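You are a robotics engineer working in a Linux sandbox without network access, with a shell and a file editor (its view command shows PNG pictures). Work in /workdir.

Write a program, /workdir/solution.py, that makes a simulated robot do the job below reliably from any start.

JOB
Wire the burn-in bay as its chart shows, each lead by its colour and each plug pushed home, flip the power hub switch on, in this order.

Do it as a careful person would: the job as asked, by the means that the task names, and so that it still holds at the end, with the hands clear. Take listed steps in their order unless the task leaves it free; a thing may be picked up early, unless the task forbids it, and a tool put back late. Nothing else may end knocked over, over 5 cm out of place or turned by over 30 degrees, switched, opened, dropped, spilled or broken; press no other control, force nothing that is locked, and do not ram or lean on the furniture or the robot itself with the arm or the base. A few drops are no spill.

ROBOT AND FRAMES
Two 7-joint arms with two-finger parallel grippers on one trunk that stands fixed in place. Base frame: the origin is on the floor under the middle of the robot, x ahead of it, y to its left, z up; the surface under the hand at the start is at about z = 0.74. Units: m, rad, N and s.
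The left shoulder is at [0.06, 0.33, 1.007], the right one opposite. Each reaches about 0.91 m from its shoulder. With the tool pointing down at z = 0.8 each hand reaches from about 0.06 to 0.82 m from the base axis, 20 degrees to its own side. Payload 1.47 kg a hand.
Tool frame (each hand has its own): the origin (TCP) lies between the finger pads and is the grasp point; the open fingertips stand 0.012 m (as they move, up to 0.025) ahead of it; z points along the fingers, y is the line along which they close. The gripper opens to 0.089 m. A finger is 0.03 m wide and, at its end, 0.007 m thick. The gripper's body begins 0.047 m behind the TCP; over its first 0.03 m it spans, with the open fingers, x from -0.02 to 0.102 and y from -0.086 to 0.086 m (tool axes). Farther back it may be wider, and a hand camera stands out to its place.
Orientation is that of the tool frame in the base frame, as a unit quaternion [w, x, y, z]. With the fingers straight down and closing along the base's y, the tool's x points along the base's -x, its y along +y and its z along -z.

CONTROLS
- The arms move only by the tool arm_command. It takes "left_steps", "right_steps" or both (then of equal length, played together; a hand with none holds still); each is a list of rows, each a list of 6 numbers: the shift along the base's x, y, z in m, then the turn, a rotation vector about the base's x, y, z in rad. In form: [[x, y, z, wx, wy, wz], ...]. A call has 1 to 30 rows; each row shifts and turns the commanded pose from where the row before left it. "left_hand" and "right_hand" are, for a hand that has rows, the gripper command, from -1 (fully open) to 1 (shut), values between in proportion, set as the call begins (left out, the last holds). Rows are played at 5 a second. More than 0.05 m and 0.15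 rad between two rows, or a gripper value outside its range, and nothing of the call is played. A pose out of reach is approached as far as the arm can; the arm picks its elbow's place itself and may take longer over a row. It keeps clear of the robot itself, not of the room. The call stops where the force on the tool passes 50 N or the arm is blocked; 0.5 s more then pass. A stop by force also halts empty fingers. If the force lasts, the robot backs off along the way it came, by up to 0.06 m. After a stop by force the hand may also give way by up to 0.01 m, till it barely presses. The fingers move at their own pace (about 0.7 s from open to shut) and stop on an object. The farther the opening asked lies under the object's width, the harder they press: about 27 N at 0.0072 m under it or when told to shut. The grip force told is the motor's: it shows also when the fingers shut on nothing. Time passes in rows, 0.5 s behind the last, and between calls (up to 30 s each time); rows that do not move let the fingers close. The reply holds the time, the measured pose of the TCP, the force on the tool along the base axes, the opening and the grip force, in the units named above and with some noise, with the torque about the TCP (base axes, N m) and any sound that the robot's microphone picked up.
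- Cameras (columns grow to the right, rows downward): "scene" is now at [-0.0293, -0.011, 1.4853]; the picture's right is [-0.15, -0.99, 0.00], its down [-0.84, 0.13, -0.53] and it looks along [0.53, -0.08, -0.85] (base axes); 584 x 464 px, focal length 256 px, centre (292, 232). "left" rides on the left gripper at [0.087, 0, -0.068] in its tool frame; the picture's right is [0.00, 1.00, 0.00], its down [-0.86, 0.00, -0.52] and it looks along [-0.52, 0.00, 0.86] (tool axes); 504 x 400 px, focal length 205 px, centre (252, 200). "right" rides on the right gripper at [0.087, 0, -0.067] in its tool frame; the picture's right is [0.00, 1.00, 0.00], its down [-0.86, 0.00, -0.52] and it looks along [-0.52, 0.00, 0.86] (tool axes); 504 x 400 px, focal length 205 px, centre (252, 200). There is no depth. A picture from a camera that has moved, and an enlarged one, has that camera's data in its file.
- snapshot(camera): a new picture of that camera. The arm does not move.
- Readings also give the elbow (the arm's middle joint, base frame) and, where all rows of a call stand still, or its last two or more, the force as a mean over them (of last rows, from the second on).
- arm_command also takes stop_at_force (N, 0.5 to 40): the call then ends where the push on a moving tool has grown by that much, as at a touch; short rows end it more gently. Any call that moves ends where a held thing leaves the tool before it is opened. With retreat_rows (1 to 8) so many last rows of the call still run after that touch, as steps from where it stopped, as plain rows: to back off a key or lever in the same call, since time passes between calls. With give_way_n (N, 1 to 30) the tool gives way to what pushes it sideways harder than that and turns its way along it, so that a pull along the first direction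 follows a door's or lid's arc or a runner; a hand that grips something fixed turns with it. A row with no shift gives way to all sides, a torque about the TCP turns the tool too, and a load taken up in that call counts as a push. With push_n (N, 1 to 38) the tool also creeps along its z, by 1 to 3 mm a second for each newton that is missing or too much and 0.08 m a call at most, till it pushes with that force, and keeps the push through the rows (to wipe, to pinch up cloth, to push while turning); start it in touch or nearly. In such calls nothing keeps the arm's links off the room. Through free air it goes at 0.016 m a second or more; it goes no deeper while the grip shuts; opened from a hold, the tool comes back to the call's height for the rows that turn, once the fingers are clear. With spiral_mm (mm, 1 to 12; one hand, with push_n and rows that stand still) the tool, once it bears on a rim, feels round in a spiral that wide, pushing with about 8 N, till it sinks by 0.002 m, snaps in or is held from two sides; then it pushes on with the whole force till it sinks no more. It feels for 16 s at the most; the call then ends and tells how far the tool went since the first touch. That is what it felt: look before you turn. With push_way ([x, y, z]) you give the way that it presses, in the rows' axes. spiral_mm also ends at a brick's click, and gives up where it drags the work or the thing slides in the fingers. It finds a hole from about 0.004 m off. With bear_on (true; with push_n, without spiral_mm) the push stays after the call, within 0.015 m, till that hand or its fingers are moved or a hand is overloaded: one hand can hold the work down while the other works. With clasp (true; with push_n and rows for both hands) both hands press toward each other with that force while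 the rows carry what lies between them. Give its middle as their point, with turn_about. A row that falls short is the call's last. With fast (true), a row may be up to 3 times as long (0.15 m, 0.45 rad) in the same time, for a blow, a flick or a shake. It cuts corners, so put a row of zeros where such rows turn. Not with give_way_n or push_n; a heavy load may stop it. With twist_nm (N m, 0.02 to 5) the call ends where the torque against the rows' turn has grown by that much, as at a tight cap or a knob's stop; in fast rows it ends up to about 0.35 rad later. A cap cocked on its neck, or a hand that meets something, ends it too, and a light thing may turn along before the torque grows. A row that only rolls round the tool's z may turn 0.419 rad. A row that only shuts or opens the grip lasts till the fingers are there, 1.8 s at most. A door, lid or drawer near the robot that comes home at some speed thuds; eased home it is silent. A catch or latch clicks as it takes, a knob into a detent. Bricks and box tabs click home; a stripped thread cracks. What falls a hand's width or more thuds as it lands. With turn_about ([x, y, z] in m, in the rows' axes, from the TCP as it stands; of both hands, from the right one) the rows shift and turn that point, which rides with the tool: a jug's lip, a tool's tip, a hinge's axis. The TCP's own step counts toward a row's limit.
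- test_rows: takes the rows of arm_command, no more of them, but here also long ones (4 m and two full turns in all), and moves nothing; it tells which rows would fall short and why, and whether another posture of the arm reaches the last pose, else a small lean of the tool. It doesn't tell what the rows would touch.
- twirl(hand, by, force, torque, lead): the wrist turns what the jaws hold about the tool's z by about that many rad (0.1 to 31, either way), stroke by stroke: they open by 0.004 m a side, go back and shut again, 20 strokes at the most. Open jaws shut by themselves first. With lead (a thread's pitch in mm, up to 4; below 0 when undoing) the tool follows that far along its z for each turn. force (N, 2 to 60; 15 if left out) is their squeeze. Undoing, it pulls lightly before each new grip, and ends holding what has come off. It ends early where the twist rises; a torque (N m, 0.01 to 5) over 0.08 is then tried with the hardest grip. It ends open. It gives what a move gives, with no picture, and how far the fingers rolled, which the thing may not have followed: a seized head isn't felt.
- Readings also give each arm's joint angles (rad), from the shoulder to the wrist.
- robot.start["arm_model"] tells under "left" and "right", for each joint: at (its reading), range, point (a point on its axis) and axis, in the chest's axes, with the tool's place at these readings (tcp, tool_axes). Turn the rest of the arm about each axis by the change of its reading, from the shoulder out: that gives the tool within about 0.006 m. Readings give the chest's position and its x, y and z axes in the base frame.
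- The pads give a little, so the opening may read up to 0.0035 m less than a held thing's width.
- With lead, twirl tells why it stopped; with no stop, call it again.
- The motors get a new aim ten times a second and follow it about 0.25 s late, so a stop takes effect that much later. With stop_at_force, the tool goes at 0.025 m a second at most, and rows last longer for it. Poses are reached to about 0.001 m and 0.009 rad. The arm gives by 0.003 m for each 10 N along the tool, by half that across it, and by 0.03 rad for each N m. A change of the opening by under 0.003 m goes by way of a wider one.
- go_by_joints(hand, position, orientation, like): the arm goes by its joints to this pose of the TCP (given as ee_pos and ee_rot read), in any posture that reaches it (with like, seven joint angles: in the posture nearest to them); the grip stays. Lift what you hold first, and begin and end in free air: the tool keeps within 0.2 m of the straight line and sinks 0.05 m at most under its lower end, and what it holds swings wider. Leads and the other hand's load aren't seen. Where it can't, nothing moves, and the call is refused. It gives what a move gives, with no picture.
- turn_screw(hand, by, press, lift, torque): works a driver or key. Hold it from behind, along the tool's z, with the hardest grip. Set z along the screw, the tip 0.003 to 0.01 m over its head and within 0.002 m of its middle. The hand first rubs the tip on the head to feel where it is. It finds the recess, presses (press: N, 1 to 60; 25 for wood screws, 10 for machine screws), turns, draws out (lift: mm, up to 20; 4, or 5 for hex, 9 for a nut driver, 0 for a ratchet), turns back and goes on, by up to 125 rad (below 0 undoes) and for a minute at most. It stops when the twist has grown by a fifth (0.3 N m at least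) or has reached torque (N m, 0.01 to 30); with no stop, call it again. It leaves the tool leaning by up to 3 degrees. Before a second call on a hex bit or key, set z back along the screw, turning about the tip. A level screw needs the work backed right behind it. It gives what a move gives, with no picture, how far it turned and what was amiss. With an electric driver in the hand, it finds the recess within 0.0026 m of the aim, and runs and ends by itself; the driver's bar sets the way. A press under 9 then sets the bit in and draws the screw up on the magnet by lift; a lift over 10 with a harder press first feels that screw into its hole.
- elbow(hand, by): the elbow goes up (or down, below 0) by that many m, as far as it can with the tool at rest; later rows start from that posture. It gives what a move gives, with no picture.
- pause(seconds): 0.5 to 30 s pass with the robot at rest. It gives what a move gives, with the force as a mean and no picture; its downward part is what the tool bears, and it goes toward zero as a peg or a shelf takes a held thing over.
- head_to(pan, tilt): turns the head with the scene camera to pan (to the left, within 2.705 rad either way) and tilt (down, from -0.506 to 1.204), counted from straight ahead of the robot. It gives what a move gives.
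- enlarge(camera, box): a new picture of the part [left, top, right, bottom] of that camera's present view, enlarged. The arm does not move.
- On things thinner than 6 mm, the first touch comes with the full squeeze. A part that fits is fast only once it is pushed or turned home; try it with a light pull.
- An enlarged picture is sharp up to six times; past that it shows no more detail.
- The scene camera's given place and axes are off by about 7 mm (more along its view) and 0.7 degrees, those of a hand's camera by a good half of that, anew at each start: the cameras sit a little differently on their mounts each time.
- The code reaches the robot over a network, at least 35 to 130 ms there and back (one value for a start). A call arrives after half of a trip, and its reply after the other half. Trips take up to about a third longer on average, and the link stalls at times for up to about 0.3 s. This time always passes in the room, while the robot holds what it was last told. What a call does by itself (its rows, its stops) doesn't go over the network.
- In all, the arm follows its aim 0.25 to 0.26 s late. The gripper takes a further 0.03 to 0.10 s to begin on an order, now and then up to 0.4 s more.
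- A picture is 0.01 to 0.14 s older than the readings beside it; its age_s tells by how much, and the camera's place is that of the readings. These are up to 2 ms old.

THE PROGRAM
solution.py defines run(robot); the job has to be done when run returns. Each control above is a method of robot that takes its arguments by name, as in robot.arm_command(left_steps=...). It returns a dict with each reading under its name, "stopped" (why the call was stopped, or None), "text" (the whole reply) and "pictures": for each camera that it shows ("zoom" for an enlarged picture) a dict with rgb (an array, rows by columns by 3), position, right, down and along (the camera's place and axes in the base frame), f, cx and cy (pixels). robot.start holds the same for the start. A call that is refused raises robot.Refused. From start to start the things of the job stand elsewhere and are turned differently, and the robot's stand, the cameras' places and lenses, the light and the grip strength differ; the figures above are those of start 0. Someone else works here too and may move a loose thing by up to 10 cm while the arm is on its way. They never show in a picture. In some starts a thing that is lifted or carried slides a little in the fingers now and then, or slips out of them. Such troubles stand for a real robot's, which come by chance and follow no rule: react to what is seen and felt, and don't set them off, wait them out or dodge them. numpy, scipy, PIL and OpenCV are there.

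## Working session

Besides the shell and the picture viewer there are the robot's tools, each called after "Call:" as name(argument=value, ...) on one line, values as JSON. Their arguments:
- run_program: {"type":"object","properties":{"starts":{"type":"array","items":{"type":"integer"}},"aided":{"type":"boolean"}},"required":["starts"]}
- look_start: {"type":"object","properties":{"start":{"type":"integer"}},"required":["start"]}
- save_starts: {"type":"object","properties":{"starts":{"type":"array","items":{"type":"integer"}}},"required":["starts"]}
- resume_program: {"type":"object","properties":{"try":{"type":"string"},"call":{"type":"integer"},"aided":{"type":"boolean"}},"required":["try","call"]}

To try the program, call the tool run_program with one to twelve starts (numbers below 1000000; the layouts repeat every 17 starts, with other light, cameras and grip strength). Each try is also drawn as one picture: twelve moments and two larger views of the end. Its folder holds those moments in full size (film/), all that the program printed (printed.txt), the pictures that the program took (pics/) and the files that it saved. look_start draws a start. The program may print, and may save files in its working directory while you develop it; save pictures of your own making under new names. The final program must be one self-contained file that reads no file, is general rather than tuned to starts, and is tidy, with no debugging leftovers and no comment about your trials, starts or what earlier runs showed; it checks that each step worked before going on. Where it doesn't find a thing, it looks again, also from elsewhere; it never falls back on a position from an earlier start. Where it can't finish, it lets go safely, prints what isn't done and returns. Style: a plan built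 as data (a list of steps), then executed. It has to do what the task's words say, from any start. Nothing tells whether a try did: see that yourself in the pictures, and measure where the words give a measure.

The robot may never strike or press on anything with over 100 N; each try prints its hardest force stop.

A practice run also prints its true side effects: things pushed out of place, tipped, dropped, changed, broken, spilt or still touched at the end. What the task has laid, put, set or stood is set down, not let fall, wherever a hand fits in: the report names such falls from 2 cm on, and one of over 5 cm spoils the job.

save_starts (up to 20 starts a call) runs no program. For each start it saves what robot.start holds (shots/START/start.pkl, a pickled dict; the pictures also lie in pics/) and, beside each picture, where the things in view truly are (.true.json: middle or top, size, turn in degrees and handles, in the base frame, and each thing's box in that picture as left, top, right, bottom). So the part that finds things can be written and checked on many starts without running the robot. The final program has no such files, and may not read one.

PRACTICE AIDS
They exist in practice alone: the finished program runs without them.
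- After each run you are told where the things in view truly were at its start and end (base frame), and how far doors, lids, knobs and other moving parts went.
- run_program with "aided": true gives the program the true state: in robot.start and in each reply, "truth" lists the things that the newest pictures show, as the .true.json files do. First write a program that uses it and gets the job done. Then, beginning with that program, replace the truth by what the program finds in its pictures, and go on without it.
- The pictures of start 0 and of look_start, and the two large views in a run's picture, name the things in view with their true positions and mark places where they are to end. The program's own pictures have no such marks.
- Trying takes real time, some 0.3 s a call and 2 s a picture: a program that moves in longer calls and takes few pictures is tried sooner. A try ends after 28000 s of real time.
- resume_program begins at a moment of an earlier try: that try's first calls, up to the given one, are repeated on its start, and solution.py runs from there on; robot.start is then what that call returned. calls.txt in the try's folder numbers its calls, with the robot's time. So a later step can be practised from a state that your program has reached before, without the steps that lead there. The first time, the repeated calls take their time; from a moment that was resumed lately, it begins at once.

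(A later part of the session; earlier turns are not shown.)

View /workdir/runs/039_start404/film.png

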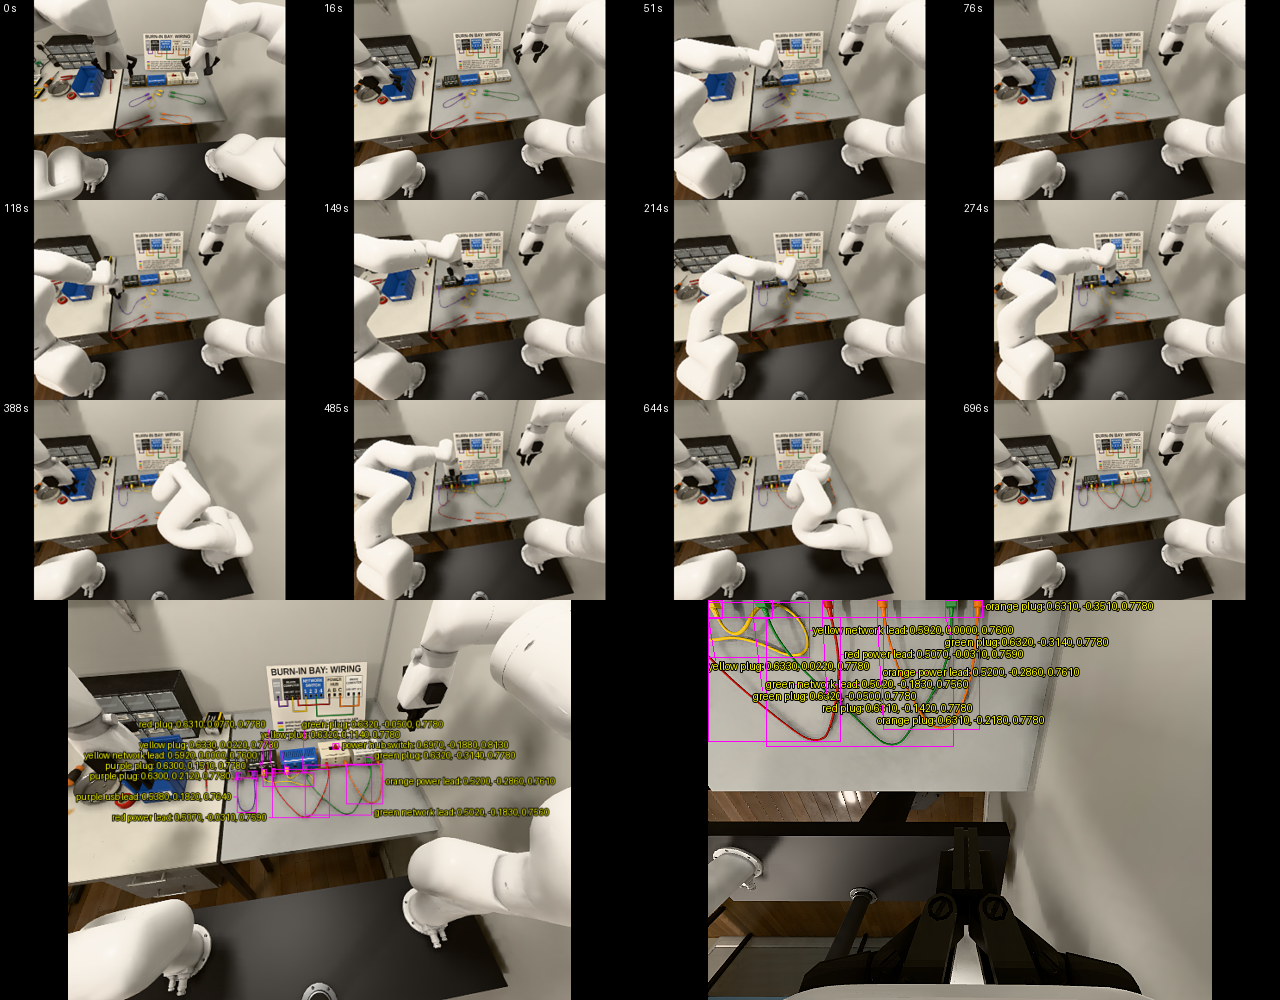

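```bash
cd /workdir && md5sum solution.py dev/final_039.py && wc -l solution.py && grep -n "truth\|open(\|pickle\|imwrite\|np.save" solution.py | head
```

```text
a36d49818120f61fc7a074ff271a5c87  solution.py
a36d49818120f61fc7a074ff271a5c87  dev/final_039.py
1646 solution.py
```

Call:
run_program(starts=[412,413,414,415,416,429,430,431,432,433])

```text
start 412: the program ran to its end; ended at 873 s after 443 calls; force stops 0; side effects: none; picture: runs/040_start412/film.png
truly, at the start (base frame, m): purple usb lead middle [0.513, 0.146, 0.743]; purple plug middle [0.471, 0.066, 0.744], turned 153.0 degrees; purple plug middle [0.507, 0.048, 0.744], turned 153.0 degrees; yellow network lead middle [0.397, 0.099, 0.743]; yellow plug middle [0.35, -0.009, 0.746], turned 167.0 degrees; yellow plug middle [0.389, -0.018, 0.746], turned 167.0 degrees; green network lead middle [0.409, -0.234, 0.743]; green plug middle [0.421, -0.1, 0.746], turned 12.0 degrees; green plug middle [0.46, -0.092, 0.746], turned 12.0 degrees; red power lead middle [0.237, 0.072, 0.743]; red plug middle [0.242, -0.063, 0.746], turned -170.0 degrees; red plug middle [0.281, -0.056, 0.746], turned -170.0 degrees; orange power lead middle [0.406, -0.328, 0.743]; orange plug middle [0.402, -0.212, 0.746], turned -8.0 degrees; orange plug middle [0.442, -0.218, 0.746], turned -8.0 degrees; power hub switch middle [0.597, -0.172, 0.813], slid to 0.0 (shut 0.0, open 0.016)
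truly, at the end (base frame, m): purple usb lead middle [0.443, 0.161, 0.766]; purple plug middle [0.53, 0.151, 0.779], turned -90.0 degrees; purple plug middle [0.53, 0.212, 0.778], turned -90.0 degrees; yellow network lead middle [0.429, 0.073, 0.76]; yellow plug middle [0.533, 0.114, 0.778], turned -90.0 degrees; yellow plug middle [0.533, 0.022, 0.778], turned -90.0 degrees; green network lead middle [0.407, -0.164, 0.756]; green plug middle [0.532, -0.05, 0.778], turned -90.0 degrees; green plug middle [0.533, -0.314, 0.778], turned -90.0 degrees; red power lead middle [0.407, -0.031, 0.758]; red plug middle [0.531, -0.142, 0.778], turned -90.0 degrees; red plug middle [0.531, 0.077, 0.778], turned -90.0 degrees; orange power lead middle [0.421, -0.286, 0.76]; orange plug middle [0.531, -0.218, 0.778], turned -90.0 degrees; orange plug middle [0.531, -0.351, 0.778], turned -90.0 degrees; power hub switch middle [0.597, -0.188, 0.813], slid to 0.016 (shut 0.0, open 0.016)
truly, parts that move: power hub switch slides from 0 (shut) to 16 (open) mm: 0 at the start, 0 to 16 on the way, 16 at the end
orange lead: the fingers came down on something
orange lead: the hand cannot get at the plug
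The bay is wired and the power hub is on.

start 413: the program ran to its end; ended at 751 s after 367 calls; force stops 0; side effects: none; picture: runs/040_start413/film.png
truly, at the start (base frame, m): purple usb lead middle [0.545, -0.058, 0.742]; purple plug middle [0.51, -0.148, 0.744], turned 170.0 degrees; purple plug middle [0.549, -0.154, 0.744], turned 170.0 degrees; yellow network lead middle [0.434, 0.061, 0.743]; yellow plug middle [0.365, -0.035, 0.746], turned 154.0 degrees; yellow plug middle [0.401, -0.052, 0.746], turned 154.0 degrees; green network lead middle [0.467, -0.361, 0.743]; green plug middle [0.505, -0.218, 0.746], turned -23.0 degrees; green plug middle [0.542, -0.234, 0.746], turned -23.0 degrees; red power lead middle [0.326, 0.022, 0.743]; red plug middle [0.305, -0.113, 0.746], turned 180.0 degrees; red plug middle [0.345, -0.113, 0.746], turned 180.0 degrees; orange power lead middle [0.366, -0.326, 0.743]; orange plug middle [0.302, -0.229, 0.746], turned 24.0 degrees; orange plug middle [0.338, -0.213, 0.746], turned 24.0 degrees; power hub switch middle [0.647, -0.222, 0.813], slid to 0.0 (shut 0.0, open 0.016)
truly, at the end (base frame, m): purple usb lead middle [0.489, 0.132, 0.762]; purple plug middle [0.58, 0.101, 0.778], turned -90.0 degrees; purple plug middle [0.581, 0.162, 0.778], turned -90.0 degrees; yellow network lead middle [0.469, 0.018, 0.761]; yellow plug middle [0.582, -0.028, 0.778], turned -90.0 degrees; yellow plug middle [0.582, 0.064, 0.778], turned -90.0 degrees; green network lead middle [0.452, -0.233, 0.756]; green plug middle [0.582, -0.1, 0.778], turned -90.0 degrees; green plug middle [0.582, -0.364, 0.778], turned -90.0 degrees; red power lead middle [0.456, -0.08, 0.76]; red plug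 middle [0.581, -0.192, 0.778], turned -90.0 degrees; red plug middle [0.581, 0.027, 0.778], turned -90.0 degrees; orange power lead middle [0.47, -0.336, 0.761]; orange plug middle [0.581, -0.268, 0.779], turned -90.0 degrees; orange plug middle [0.581, -0.401, 0.778], turned -90.0 degrees; power hub switch middle [0.647, -0.238, 0.813], slid to 0.016 (shut 0.0, open 0.016)
truly, parts that move: power hub switch slides from 0 (shut) to 16 (open) mm: 0 at the start, 0 to 16 on the way, 16 at the end
yellow lead: the hand cannot get at the plug
yellow lead: the hand cannot get at the plug
The bay is wired and the power hub is on.

start 414: the program ran to its end; ended at 820 s after 405 calls; force stops 0; side effects: none; picture: runs/040_start414/film.png
truly, at the start (base frame, m): purple usb lead middle [0.47, 0.026, 0.742]; purple plug middle [0.447, -0.068, 0.744], turned 178.0 degrees; purple plug middle [0.487, -0.069, 0.744], turned 178.0 degrees; yellow network lead middle [0.354, 0.07, 0.743]; yellow plug middle [0.339, -0.05, 0.746], turned -177.0 degrees; yellow plug middle [0.381, -0.042, 0.746], turned 178.0 degrees; green network lead middle [0.469, -0.385, 0.743]; green plug middle [0.44, -0.24, 0.746], turned 4.0 degrees; green plug middle [0.48, -0.237, 0.746], turned 4.0 degrees; red power lead middle [0.352, 0.134, 0.744]; red plug middle [0.255, 0.038, 0.746], turned 143.0 degrees; red plug middle [0.288, 0.015, 0.746], turned 147.0 degrees; orange power lead middle [0.325, -0.246, 0.743]; orange plug middle [0.302, -0.132, 0.746], turned 2.0 degrees; orange plug middle [0.342, -0.131, 0.746], turned 2.0 degrees; power hub switch middle [0.597, -0.222, 0.813], slid to 0.0 (shut 0.0, open 0.016)
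truly, at the end (base frame, m): purple usb lead middle [0.438, 0.133, 0.762]; purple plug middle [0.53, 0.101, 0.778], turned -90.0 degrees; purple plug middle [0.531, 0.162, 0.778], turned -90.0 degrees; yellow network lead middle [0.419, 0.019, 0.76]; yellow plug middle [0.532, -0.028, 0.778], turned -90.0 degrees; yellow plug middle [0.532, 0.064, 0.778], turned -90.0 degrees; green network lead middle [0.401, -0.229, 0.756]; green plug middle [0.532, -0.1, 0.778], turned -90.0 degrees; green plug middle [0.532, -0.364, 0.778], turned -91.0 degrees; red power lead middle [0.407, -0.078, 0.759]; red plug middle [0.531, -0.192, 0.778], turned -90.0 degrees; red plug middle [0.531, 0.027, 0.778], turned -90.0 degrees; orange power lead middle [0.432, -0.339, 0.773]; orange plug middle [0.53, -0.401, 0.778], turned -91.0 degrees; orange plug middle [0.53, -0.268, 0.779], turned 93.0 degrees; power hub switch middle [0.597, -0.238, 0.813], slid to 0.016 (shut 0.0, open 0.016)
truly, parts that move: power hub switch slides from 0 (shut) to 16 (open) mm: 0 at the start, 0 to 16 on the way, 16 at the end
orange lead: the plug was held back or lost on the way
The bay is wired and the power hub is on.

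start 415: the program ran to its end; ended at 775 s after 390 calls; force stops 0; side effects: none; picture: runs/040_start415/film.png
truly, at the start (base frame, m): purple usb lead middle [0.489, -0.002, 0.743]; purple plug middle [0.487, -0.082, 0.744], turned 168.0 degrees; purple plug middle [0.527, -0.091, 0.744], turned 168.0 degrees; yellow network lead middle [0.439, 0.066, 0.743]; yellow plug middle [0.41, -0.048, 0.746], turned 175.0 degrees; yellow plug middle [0.45, -0.051, 0.746], turned 175.0 degrees; green network lead middle [0.425, -0.313, 0.743]; green plug middle [0.494, -0.182, 0.746], turned -35.0 degrees; green plug middle [0.526, -0.206, 0.746], turned -35.0 degrees; red power lead middle [0.307, 0.096, 0.743]; red plug middle [0.254, -0.029, 0.746], turned 165.0 degrees; red plug middle [0.293, -0.039, 0.746], turned 165.0 degrees; orange power lead middle [0.262, -0.296, 0.743]; orange plug middle [0.296, -0.186, 0.746], turned -27.0 degrees; orange plug middle [0.332, -0.204, 0.746], turned -27.0 degrees; power hub switch middle [0.597, -0.172, 0.813], slid to 0.0 (shut 0.0, open 0.016)
truly, at the end (base frame, m): purple usb lead middle [0.454, 0.181, 0.762]; purple plug middle [0.53, 0.212, 0.778], turned -91.0 degrees; purple plug middle [0.531, 0.151, 0.778], turned -90.0 degrees; yellow network lead middle [0.43, 0.103, 0.76]; yellow plug middle [0.532, 0.022, 0.778], turned -90.0 degrees; yellow plug middle [0.532, 0.114, 0.778], turned -90.0 degrees; green network lead middle [0.427, -0.184, 0.761]; green plug middle [0.532, -0.05, 0.778], turned 90.0 degrees; green plug middle [0.532, -0.314, 0.778], turned 90.0 degrees; red power lead middle [0.406, -0.031, 0.76]; red plug middle [0.531, -0.142, 0.778], turned -90.0 degrees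; red plug middle [0.531, 0.077, 0.778], turned -90.0 degrees; orange power lead middle [0.42, -0.286, 0.761]; orange plug middle [0.531, -0.218, 0.779], turned -90.0 degrees; orange plug middle [0.53, -0.351, 0.779], turned -90.0 degrees; power hub switch middle [0.597, -0.188, 0.813], slid to 0.016 (shut 0.0, open 0.016)
truly, parts that move: power hub switch slides from 0 (shut) to 16 (open) mm: 0 at the start, 0 to 16 on the way, 16 at the end
green lead: the hand cannot get at the plug
green lead: the hand cannot get at the plug
The bay is wired and the power hub is on.

start 416: the program ran to its end; ended at 914 s after 459 calls; force stops 0; side effects: none; picture: runs/040_start416/film.png
truly, at the start (base frame, m): purple usb lead middle [0.582, 0.124, 0.742]; purple plug middle [0.521, 0.049, 0.744], turned 153.0 degrees; purple plug middle [0.556, 0.031, 0.744], turned 153.0 degrees; yellow network lead middle [0.505, 0.021, 0.743]; yellow plug middle [0.549, -0.054, 0.746], turned 178.0 degrees; yellow plug middle [0.589, -0.056, 0.746], turned 178.0 degrees; green network lead middle [0.605, -0.302, 0.742]; green plug middle [0.571, -0.168, 0.746], turned 23.0 degrees; green plug middle [0.608, -0.153, 0.746], turned 23.0 degrees; red power lead middle [0.374, 0.113, 0.743]; red plug middle [0.345, -0.02, 0.746], turned 176.0 degrees; red plug middle [0.385, -0.023, 0.746], turned 176.0 degrees; orange power lead middle [0.418, -0.224, 0.743]; orange plug middle [0.36, -0.123, 0.746], turned 20.0 degrees; orange plug middle [0.397, -0.109, 0.746], turned 20.0 degrees; power hub switch middle [0.697, -0.172, 0.813], slid to 0.0 (shut 0.0, open 0.016)
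truly, at the end (base frame, m): purple usb lead middle [0.539, 0.181, 0.762]; purple plug middle [0.63, 0.151, 0.779], turned -90.0 degrees; purple plug middle [0.63, 0.212, 0.779], turned -90.0 degrees; yellow network lead middle [0.532, 0.03, 0.76]; yellow plug middle [0.632, 0.022, 0.778], turned -90.0 degrees; yellow plug middle [0.632, 0.114, 0.778], turned -90.0 degrees; green network lead middle [0.504, -0.167, 0.756]; green plug middle [0.632, -0.05, 0.778], turned -90.0 degrees; green plug middle [0.632, -0.314, 0.778], turned -91.0 degrees; red power lead middle [0.507, -0.031, 0.759]; red plug middle [0.631, -0.142, 0.779], turned -90.0 degrees; red plug middle [0.631, 0.077, 0.778], turned -90.0 degrees; orange power lead middle [0.52, -0.286, 0.761]; orange plug middle [0.631, -0.218, 0.779], turned -90.0 degrees; orange plug middle [0.631, -0.351, 0.778], turned -90.0 degrees; power hub switch middle [0.697, -0.188, 0.813], slid to 0.016 (shut 0.0, open 0.016)
truly, parts that move: power hub switch slides from 0 (shut) to 16 (open) mm: 0 at the start, 0 to 16 on the way, 16 at the end
red lead: the hand cannot get at the plug
red lead: the hand cannot get at the plug
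orange lead: the hand cannot get at the plug
orange lead: the fingers do not hold the plug alone, or it lies on its side
The bay is wired and the power hub is on.

start 429: the program ran to its end; ended at 803 s after 420 calls; force stops 0; side effects: none; picture: runs/040_start429/film.png
truly, at the start (base frame, m): purple usb lead middle [0.513, 0.146, 0.743]; purple plug middle [0.471, 0.066, 0.744], turned 153.0 degrees; purple plug middle [0.507, 0.048, 0.744], turned 153.0 degrees; yellow network lead middle [0.397, 0.099, 0.743]; yellow plug middle [0.35, -0.009, 0.746], turned 167.0 degrees; yellow plug middle [0.389, -0.019, 0.746], turned 167.0 degrees; green network lead middle [0.409, -0.234, 0.743]; green plug middle [0.421, -0.1, 0.746], turned 11.0 degrees; green plug middle [0.46, -0.092, 0.746], turned 12.0 degrees; red power lead middle [0.237, 0.072, 0.743]; red plug middle [0.242, -0.063, 0.746], turned -170.0 degrees; red plug middle [0.281, -0.056, 0.746], turned -170.0 degrees; orange power lead middle [0.406, -0.328, 0.743]; orange plug middle [0.402, -0.212, 0.746], turned -8.0 degrees; orange plug middle [0.442, -0.218, 0.746], turned -8.0 degrees; power hub switch middle [0.597, -0.172, 0.813], slid to 0.0 (shut 0.0, open 0.016)
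truly, at the end (base frame, m): purple usb lead middle [0.442, 0.162, 0.765]; purple plug middle [0.53, 0.151, 0.779], turned -90.0 degrees; purple plug middle [0.53, 0.212, 0.778], turned -90.0 degrees; yellow network lead middle [0.429, 0.073, 0.76]; yellow plug middle [0.533, 0.114, 0.778], turned -90.0 degrees; yellow plug middle [0.533, 0.022, 0.778], turned -90.0 degrees; green network lead middle [0.407, -0.163, 0.756]; green plug middle [0.532, -0.05, 0.778], turned -90.0 degrees; green plug middle [0.532, -0.314, 0.778], turned -90.0 degrees; red power lead middle [0.407, -0.032, 0.759]; red plug middle [0.531, -0.142, 0.779], turned -90.0 degrees; red plug middle [0.53, 0.077, 0.779], turned -90.0 degrees; orange power lead middle [0.42, -0.286, 0.761]; orange plug middle [0.531, -0.218, 0.779], turned -90.0 degrees; orange plug middle [0.53, -0.351, 0.778], turned -90.0 degrees; power hub switch middle [0.597, -0.188, 0.813], slid to 0.016 (shut 0.0, open 0.016)
truly, parts that move: power hub switch slides from 0 (shut) to 16 (open) mm: 0 at the start, 0 to 16 on the way, 16 at the end
orange lead: the hand cannot get at the plug
orange lead: the hand cannot get at the plug
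The bay is wired and the power hub is on.

start 430: the program ran to its end; ended at 811 s after 403 calls; force stops 0; side effects: none; picture: runs/040_start430/film.png
truly, at the start (base frame, m): purple usb lead middle [0.545, -0.058, 0.742]; purple plug middle [0.51, -0.148, 0.744], turned 170.0 degrees; purple plug middle [0.549, -0.154, 0.744], turned 170.0 degrees; yellow network lead middle [0.434, 0.061, 0.743]; yellow plug middle [0.365, -0.035, 0.746], turned 154.0 degrees; yellow plug middle [0.401, -0.053, 0.746], turned 154.0 degrees; green network lead middle [0.467, -0.361, 0.743]; green plug middle [0.505, -0.218, 0.746], turned -23.0 degrees; green plug middle [0.542, -0.234, 0.746], turned -23.0 degrees; red power lead middle [0.326, 0.021, 0.743]; red plug middle [0.305, -0.113, 0.746], turned 180.0 degrees; red plug middle [0.345, -0.113, 0.746], turned 180.0 degrees; orange power lead middle [0.366, -0.326, 0.743]; orange plug middle [0.302, -0.229, 0.746], turned 24.0 degrees; orange plug middle [0.338, -0.213, 0.746], turned 24.0 degrees; power hub switch middle [0.647, -0.222, 0.813], slid to 0.0 (shut 0.0, open 0.016)
truly, at the end (base frame, m): purple usb lead middle [0.489, 0.131, 0.762]; purple plug middle [0.58, 0.101, 0.778], turned -90.0 degrees; purple plug middle [0.58, 0.162, 0.778], turned -90.0 degrees; yellow network lead middle [0.469, 0.019, 0.761]; yellow plug middle [0.582, -0.028, 0.778], turned -90.0 degrees; yellow plug middle [0.582, 0.064, 0.778], turned -90.0 degrees; green network lead middle [0.452, -0.233, 0.756]; green plug middle [0.582, -0.1, 0.778], turned -90.0 degrees; green plug middle [0.582, -0.364, 0.778], turned -90.0 degrees; red power lead middle [0.456, -0.081, 0.76]; red plug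 middle [0.581, -0.192, 0.778], turned -90.0 degrees; red plug middle [0.581, 0.027, 0.778], turned -90.0 degrees; orange power lead middle [0.47, -0.336, 0.762]; orange plug middle [0.58, -0.268, 0.779], turned -90.0 degrees; orange plug middle [0.58, -0.401, 0.778], turned -90.0 degrees; power hub switch middle [0.647, -0.238, 0.813], slid to 0.016 (shut 0.0, open 0.016)
truly, parts that move: power hub switch slides from 0 (shut) to 16 (open) mm: 0 at the start, 0 to 16 on the way, 16 at the end
yellow lead: the hand cannot get at the plug
yellow lead: the hand cannot get at the plug
yellow lead: the fingers do not hold the plug alone, or it lies on its side
The bay is wired and the power hub is on.

start 431: the program ran to its end; ended at 666 s after 339 calls; force stops 0; side effects: none; picture: runs/040_start431/film.png
truly, at the start (base frame, m): purple usb lead middle [0.47, 0.026, 0.742]; purple plug middle [0.447, -0.068, 0.744], turned 178.0 degrees; purple plug middle [0.487, -0.069, 0.744], turned 178.0 degrees; yellow network lead middle [0.354, 0.07, 0.743]; yellow plug middle [0.339, -0.05, 0.746], turned -177.0 degrees; yellow plug middle [0.381, -0.042, 0.746], turned 178.0 degrees; green network lead middle [0.469, -0.385, 0.743]; green plug middle [0.44, -0.24, 0.746], turned 4.0 degrees; green plug middle [0.48, -0.237, 0.746], turned 4.0 degrees; red power lead middle [0.352, 0.134, 0.744]; red plug middle [0.255, 0.038, 0.746], turned 143.0 degrees; red plug middle [0.288, 0.015, 0.746], turned 147.0 degrees; orange power lead middle [0.325, -0.246, 0.743]; orange plug middle [0.302, -0.132, 0.746], turned 2.0 degrees; orange plug middle [0.342, -0.131, 0.746], turned 2.0 degrees; power hub switch middle [0.597, -0.222, 0.813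], slid to 0.0 (shut 0.0, open 0.016)
truly, at the end (base frame, m): purple usb lead middle [0.438, 0.132, 0.763]; purple plug middle [0.53, 0.101, 0.778], turned -90.0 degrees; purple plug middle [0.53, 0.162, 0.778], turned -90.0 degrees; yellow network lead middle [0.419, 0.019, 0.76]; yellow plug middle [0.532, -0.028, 0.778], turned -90.0 degrees; yellow plug middle [0.532, 0.064, 0.778], turned -90.0 degrees; green network lead middle [0.444, -0.271, 0.765]; green plug middle [0.532, -0.1, 0.778], turned -90.0 degrees; green plug middle [0.532, -0.364, 0.778], turned -90.0 degrees; red power lead middle [0.407, -0.082, 0.758]; red plug middle [0.531, -0.192, 0.778], turned -90.0 degrees; red plug middle [0.531, 0.027, 0.778], turned -90.0 degrees; orange power lead middle [0.431, -0.341, 0.773]; orange plug middle [0.53, -0.401, 0.778], turned -91.0 degrees; orange plug middle [0.531, -0.268, 0.778], turned 90.0 degrees; power hub switch middle [0.597, -0.238, 0.813], slid to 0.016 (shut 0.0, open 0.016)
truly, parts that move: power hub switch slides from 0 (shut) to 16 (open) mm: 0 at the start, 0 to 16 on the way, 16 at the end
The bay is wired and the power hub is on.

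start 432: the program ran to its end; ended at 915 s after 461 calls; force stops 0; side effects: none; picture: runs/040_start432/film.png
truly, at the start (base frame, m): purple usb lead middle [0.489, -0.002, 0.743]; purple plug middle [0.487, -0.082, 0.744], turned 168.0 degrees; purple plug middle [0.527, -0.091, 0.744], turned 168.0 degrees; yellow network lead middle [0.439, 0.066, 0.743]; yellow plug middle [0.41, -0.048, 0.746], turned 175.0 degrees; yellow plug middle [0.45, -0.051, 0.746], turned 175.0 degrees; green network lead middle [0.425, -0.313, 0.743]; green plug middle [0.494, -0.182, 0.746], turned -35.0 degrees; green plug middle [0.526, -0.206, 0.746], turned -35.0 degrees; red power lead middle [0.307, 0.096, 0.743]; red plug middle [0.254, -0.029, 0.746], turned 165.0 degrees; red plug middle [0.293, -0.039, 0.746], turned 165.0 degrees; orange power lead middle [0.262, -0.296, 0.743]; orange plug middle [0.296, -0.186, 0.746], turned -27.0 degrees; orange plug middle [0.332, -0.204, 0.746], turned -27.0 degrees; power hub switch middle [0.597, -0.172, 0.813], slid to 0.0 (shut 0.0, open 0.016)
truly, at the end (base frame, m): purple usb lead middle [0.455, 0.182, 0.761]; purple plug middle [0.531, 0.212, 0.778], turned -90.0 degrees; purple plug middle [0.53, 0.151, 0.778], turned -90.0 degrees; yellow network lead middle [0.431, 0.103, 0.76]; yellow plug middle [0.533, 0.022, 0.778], turned -90.0 degrees; yellow plug middle [0.533, 0.114, 0.778], turned -90.0 degrees; green network lead middle [0.402, -0.181, 0.76]; green plug middle [0.532, -0.314, 0.778], turned 90.0 degrees; green plug middle [0.532, -0.05, 0.778], turned 90.0 degrees; red power lead middle [0.407, -0.032, 0.76]; red plug middle [0.53, -0.142, 0.779], turned -90.0 degrees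; red plug middle [0.531, 0.077, 0.779], turned -90.0 degrees; orange power lead middle [0.434, -0.286, 0.762]; orange plug middle [0.53, -0.351, 0.779], turned -90.0 degrees; orange plug middle [0.531, -0.218, 0.778], turned -90.0 degrees; power hub switch middle [0.597, -0.188, 0.813], slid to 0.016 (shut 0.0, open 0.016)
truly, parts that move: power hub switch slides from 0 (shut) to 16 (open) mm: 0 at the start, 0 to 16 on the way, 16 at the end
green lead: the hand cannot get at the plug
green lead: the hand cannot get at the plug
green lead: the fingers do not hold the plug alone, or it lies on its side
green lead: the fingers do not hold the plug alone, or it lies on its side
The bay is wired and the power hub is on.

start 433: the program ran to its end; ended at 792 s after 395 calls; force stops 0; side effects: none; picture: runs/040_start433/film.png
truly, at the start (base frame, m): purple usb lead middle [0.582, 0.124, 0.742]; purple plug middle [0.521, 0.049, 0.744], turned 153.0 degrees; purple plug middle [0.556, 0.031, 0.744], turned 153.0 degrees; yellow network lead middle [0.505, 0.021, 0.743]; yellow plug middle [0.549, -0.054, 0.746], turned 178.0 degrees; yellow plug middle [0.589, -0.056, 0.746], turned 178.0 degrees; green network lead middle [0.605, -0.302, 0.742]; green plug middle [0.571, -0.168, 0.746], turned 23.0 degrees; green plug middle [0.608, -0.152, 0.746], turned 23.0 degrees; red power lead middle [0.374, 0.113, 0.743]; red plug middle [0.345, -0.02, 0.746], turned 177.0 degrees; red plug middle [0.385, -0.023, 0.746], turned 177.0 degrees; orange power lead middle [0.418, -0.224, 0.743]; orange plug middle [0.36, -0.123, 0.746], turned 20.0 degrees; orange plug middle [0.397, -0.109, 0.746], turned 20.0 degrees; power hub switch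 middle [0.697, -0.172, 0.813], slid to 0.0 (shut 0.0, open 0.016)
truly, at the end (base frame, m): purple usb lead middle [0.539, 0.181, 0.761]; purple plug middle [0.631, 0.151, 0.778], turned -90.0 degrees; purple plug middle [0.63, 0.212, 0.778], turned -90.0 degrees; yellow network lead middle [0.533, 0.029, 0.76]; yellow plug middle [0.633, 0.022, 0.778], turned -90.0 degrees; yellow plug middle [0.633, 0.114, 0.778], turned -90.0 degrees; green network lead middle [0.504, -0.17, 0.755]; green plug middle [0.632, -0.05, 0.778], turned -90.0 degrees; green plug middle [0.632, -0.314, 0.778], turned -90.0 degrees; red power lead middle [0.507, -0.03, 0.759]; red plug middle [0.631, -0.142, 0.778], turned -90.0 degrees; red plug middle [0.631, 0.077, 0.778], turned -90.0 degrees; orange power lead middle [0.538, -0.291, 0.764]; orange plug middle [0.631, -0.351, 0.778], turned -90.0 degrees; orange plug middle [0.631, -0.218, 0.779], turned -90.0 degrees; power hub switch middle [0.697, -0.188, 0.813], slid to 0.016 (shut 0.0, open 0.016)
truly, parts that move: power hub switch slides from 0 (shut) to 16 (open) mm: 0 at the start, 0 to 16 on the way, 16 at the end
red lead: the hand cannot get at the plug
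red lead: the hand cannot get at the plug
The bay is wired and the power hub is on.
```

```bash
cd /workdir; ls runs/040_start414 runs/040_start414/film | head -40; cat runs/040_start414/printed.txt; ls runs/040_start414/pics | wc -l
```

```text
runs/040_start414:
calls.txt
film
film.png
pics
printed.txt
solution.py

runs/040_start414/film:
00_0s.png
01_25s.png
02_63s.png
03_88s.png
04_134s.png
05_190s.png
06_266s.png
07_369s.png
08_513s.png
09_602s.png
10_705s.png
11_820s.png
orange lead: the plug was held back or lost on the way
The bay is wired and the power hub is on.
118
```

View /workdir/runs/040_start414/film.png

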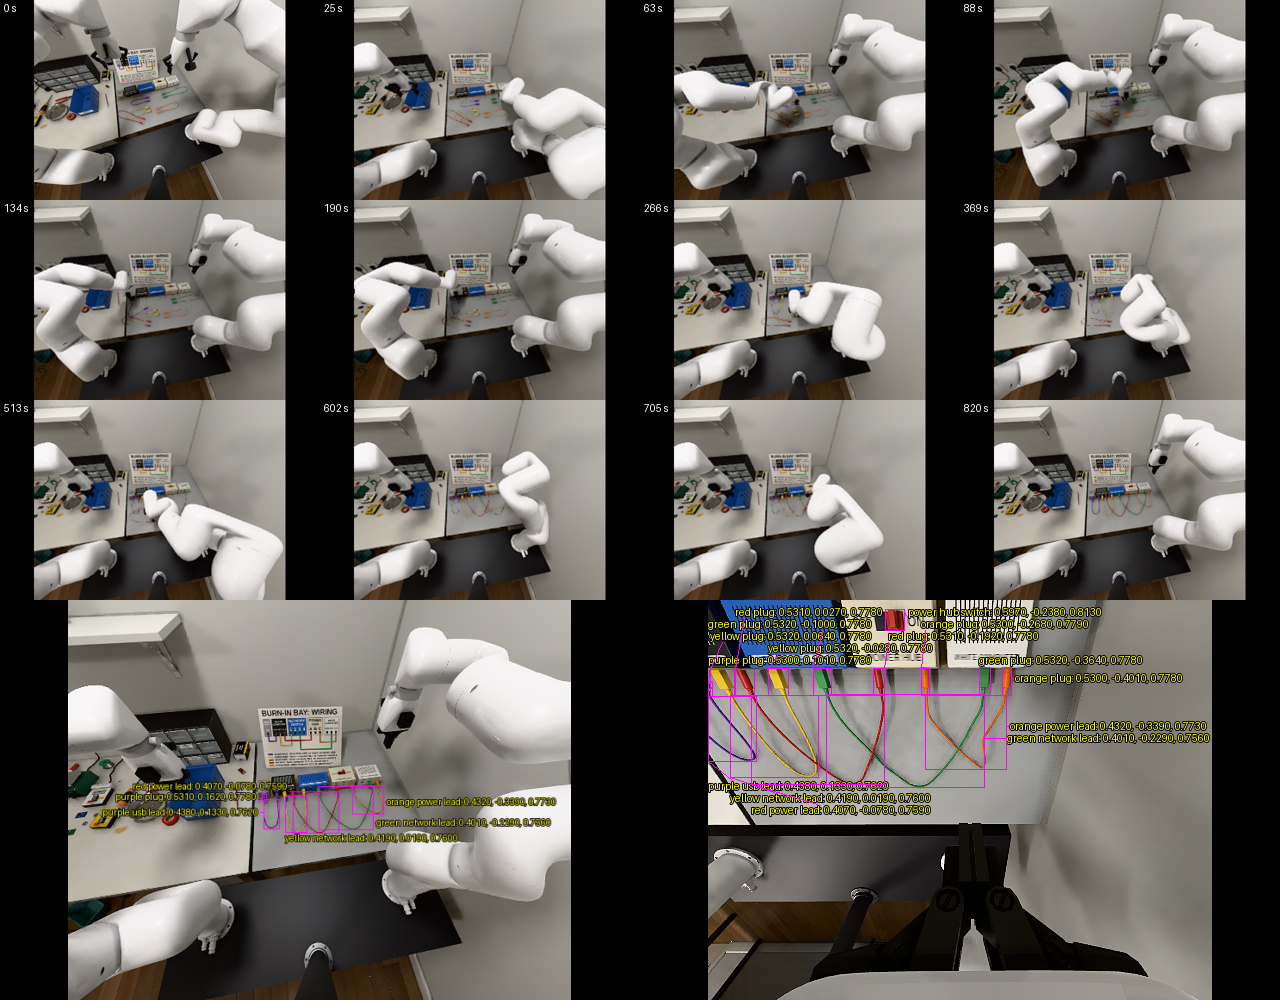

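```bash
cd /workdir && head -5 runs/040_start414/calls.txt | cut -c1-250; echo ...; for s in 412 413 414 415 416 429 430 431 432 433; do echo -n "$s snaps: "; grep -c -i "snap\b\|heard" runs/040_start$s/calls.txt; done; grep -n -i "held back or lost" solution.py
```

```text
1 3.6 s go_by_joints
2 7.2 s go_by_joints
3 8.3 s head_to
4 8.4 s snapshot
5 8.6 s enlarge
...
412 snaps: 0
413 snaps: 0
414 snaps: 0
415 snaps: 0
416 snaps: 0
429 snaps: 0
430 snaps: 0
431 snaps: 0
432 snaps: 0
433 snaps: 0
1281:            raise Trouble("the plug was held back or lost on the way")
```

```bash
cd /workdir && awk '{print}' runs/040_start414/calls.txt | cut -c1-200 | sed -n 270,405p
```

```text
270 559.8 s arm_command
271 561.0 s arm_command
272 563.2 s go_by_joints
273 563.3 s enlarge
274 566.7 s go_by_joints
275 568.5 s arm_command
276 568.5 s enlarge
277 571.1 s arm_command
278 573.9 s arm_command
279 575.5 s arm_command
280 577.4 s arm_command
281 579.8 s arm_command
282 580.5 s arm_command
283 583.1 s arm_command
284 585.6 s arm_command
285 588.3 s arm_command
286 594.7 s arm_command
287 595.9 s arm_command
288 599.7 s arm_command
289 601.8 s arm_command
290 605.3 s arm_command
291 606.8 s arm_command
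292 608.2 s arm_command
293 610.0 s arm_command
294 612.3 s arm_command
295 613.8 s arm_command
296 614.6 s arm_command
297 617.7 s arm_command
298 618.9 s arm_command
299 621.2 s go_by_joints
300 621.2 s enlarge
301 625.7 s go_by_joints
302 627.5 s arm_command
303 627.5 s enlarge
304 629.4 s arm_command
305 632.1 s arm_command
306 633.7 s arm_command
307 635.5 s arm_command
308 637.9 s arm_command
309 639.3 s arm_command
310 640.8 s arm_command
311 642.0 s arm_command
312 644.0 s arm_command
313 646.9 s arm_command
314 648.0 s arm_command
315 651.1 s go_by_joints
316 651.1 s enlarge
317 656.7 s go_by_joints
318 658.5 s arm_command
319 658.5 s enlarge
320 660.0 s arm_command
321 662.8 s arm_command
322 664.4 s arm_command
323 666.1 s arm_command
324 669.4 s arm_command
325 673.9 s arm_command
326 676.1 s arm_command
327 678.0 s arm_command
328 679.0 s arm_command
329 680.5 s arm_command
330 681.7 s arm_command
331 683.7 s arm_command
332 687.5 s arm_command
333 688.8 s arm_command
334 691.5 s go_by_joints
335 691.5 s enlarge
336 696.0 s go_by_joints
337 697.7 s arm_command
338 697.8 s enlarge
339 699.9 s arm_command
340 701.8 s go_by_joints
341 703.5 s arm_command
342 703.6 s enlarge
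343 705.0 s arm_command
344 707.8 s arm_command
345 709.4 s arm_command
346 711.1 s arm_command
347 712.9 s arm_command
348 715.3 s arm_command
349 717.7 s arm_command
350 718.8 s arm_command
351 719.8 s arm_command
352 720.8 s arm_command
353 722.4 s arm_command
354 723.5 s arm_command
355 725.5 s arm_command
356 729.3 s arm_command
357 730.4 s arm_command
358 733.2 s go_by_joints
359 733.3 s enlarge
360 738.5 s go_by_joints
361 740.3 s arm_command
362 740.3 s enlarge
363 742.4 s arm_command
364 745.2 s arm_command
365 746.7 s arm_command
366 748.5 s arm_command
367 750.8 s arm_command
368 751.6 s arm_command
369 753.8 s arm_command
370 756.0 s arm_command
371 757.1 s arm_command
372 760.9 s arm_command
373 762.9 s arm_command
374 769.6 s arm_command
375 771.2 s arm_command
376 773.0 s arm_command
377 785.8 s arm_command
378 787.3 s arm_command
379 788.9 s arm_command
380 790.7 s arm_command
381 792.9 s arm_command
382 794.5 s arm_command
383 795.2 s arm_command
384 798.2 s arm_command
385 799.4 s arm_command
386 801.5 s go_by_joints
387 801.6 s enlarge
388 802.0 s enlarge
389 802.3 s enlarge
390 802.7 s enlarge
391 803.1 s enlarge
392 803.4 s enlarge
393 803.8 s enlarge
394 804.1 s enlarge
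395 804.5 s enlarge
396 804.9 s enlarge
397 805.1 s enlarge
398 808.2 s go_by_joints
399 810.0 s arm_command
400 811.8 s arm_command
401 815.3 s arm_command
402 816.1 s arm_command
403 817.4 s arm_command
404 820.4 s go_by_joints
405 820.4 s enlarge
```

```bash
cd /workdir && sed -n 1262,1290p solution.py; ls runs/040_start414/pics/*.png | tail -26; cat dev/grid.py | head -20
```

```text
    def hemmed_in(self, colour, plug):
        """Whether a loose lead points away from the devices and has its bend too near them to swing round."""
        bend = self.bay.into(plug.out([-BODY - self.cable_length(colour) / 2, 0, 0]))
        return not self.anchors(colour) and abs(wrap(plug.yaw - self.bay.yaw)) > 1.87 and bend[0] > -0.06

    def carry(self, arm, socket, height, swing):
        """Takes the held plug to a place in front of its socket; returns the way back.

        It goes low over the bench, unless its lead has to come off the bench to swing round.
        """
        lifted = self.over(arm.place, SWING_HEIGHT if swing else CARRY_HEIGHT)
        square = np.array([self.bay.yaw, 0, 0])
        out = self.bay.out(np.minimum(self.bay.into(lifted), [-STAND_OFF, np.inf, np.inf]))
        ready, home = self.bay.out([[-STAND_OFF, socket.along, height], [-GRIP_BACK, socket.along, height]])
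        halfway = (out + ready) / 2, (arm.angles + square) / 2
        route = [(lifted, arm.angles), (out, arm.angles),
                 (self.over(ready, SWING_HEIGHT), square) if swing else halfway, (ready, square)]
        onward = [(home, square), (self.over(home, TRAVEL_HEIGHT), square)]
        if not arm.follow(route, onward, step=0.01, stop_at_force=SNAG_FORCE):
            raise Trouble("the plug was held back or lost on the way")
        arm.move(rest=2)
        return route[:0:-1]

    def bring_down(self, arm, route):
        """Takes what the fingers hold along a route, at whose end it is going to be put down."""
        place, angles = route[-1]
        onward = [(self.over(place, height), angles) for height in (GRIP_HEIGHT, TRAVEL_HEIGHT)]
        arm.follow(route, onward, step=0.01, stop_at_force=SNAG_FORCE)

runs/040_start414/pics/271_zoom.png
runs/040_start414/pics/289_zoom.png
runs/040_start414/pics/292_zoom.png
runs/040_start414/pics/317_zoom.png
runs/040_start414/pics/320_zoom.png
runs/040_start414/pics/346_zoom.png
runs/040_start414/pics/349_zoom.png
runs/040_start414/pics/363_zoom.png
runs/040_start414/pics/366_zoom.png
runs/040_start414/pics/383_zoom.png
runs/040_start414/pics/386_zoom.png
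runs/040_start414/pics/390_zoom.png
runs/040_start414/pics/408_zoom.png
runs/040_start414/pics/411_zoom.png
runs/040_start414/pics/438_zoom.png
runs/040_start414/pics/439_zoom.png
runs/040_start414/pics/440_zoom.png
runs/040_start414/pics/441_zoom.png
runs/040_start414/pics/442_zoom.png
runs/040_start414/pics/443_zoom.png
runs/040_start414/pics/444_zoom.png
runs/040_start414/pics/445_zoom.png
runs/040_start414/pics/446_zoom.png
runs/040_start414/pics/447_zoom.png
runs/040_start414/pics/448_zoom.png
runs/040_start414/pics/456_zoom.png
import sys,cv2,numpy as np
out=sys.argv[1]; cols=int(sys.argv[2]); fs=sys.argv[3:]
ims=[cv2.imread(f) for f in fs]
H=max(i.shape[0] for i in ims);W=max(i.shape[1] for i in ims)
ims2=[]
for i,f in zip(ims,fs):
    c=np.zeros((H,W,3),np.uint8);c[:i.shape[0],:i.shape[1]]=i
    cv2.putText(c,f.split('/')[-1][:-4],(4,16),0,0.5,(0,255,255),1)
    ims2.append(c)
while len(ims2)%cols: ims2.append(ims2[0]*0)
cv2.imwrite(out,np.vstack([np.hstack(ims2[k:k+cols]) for k in range(0,len(ims2),cols)]))
```

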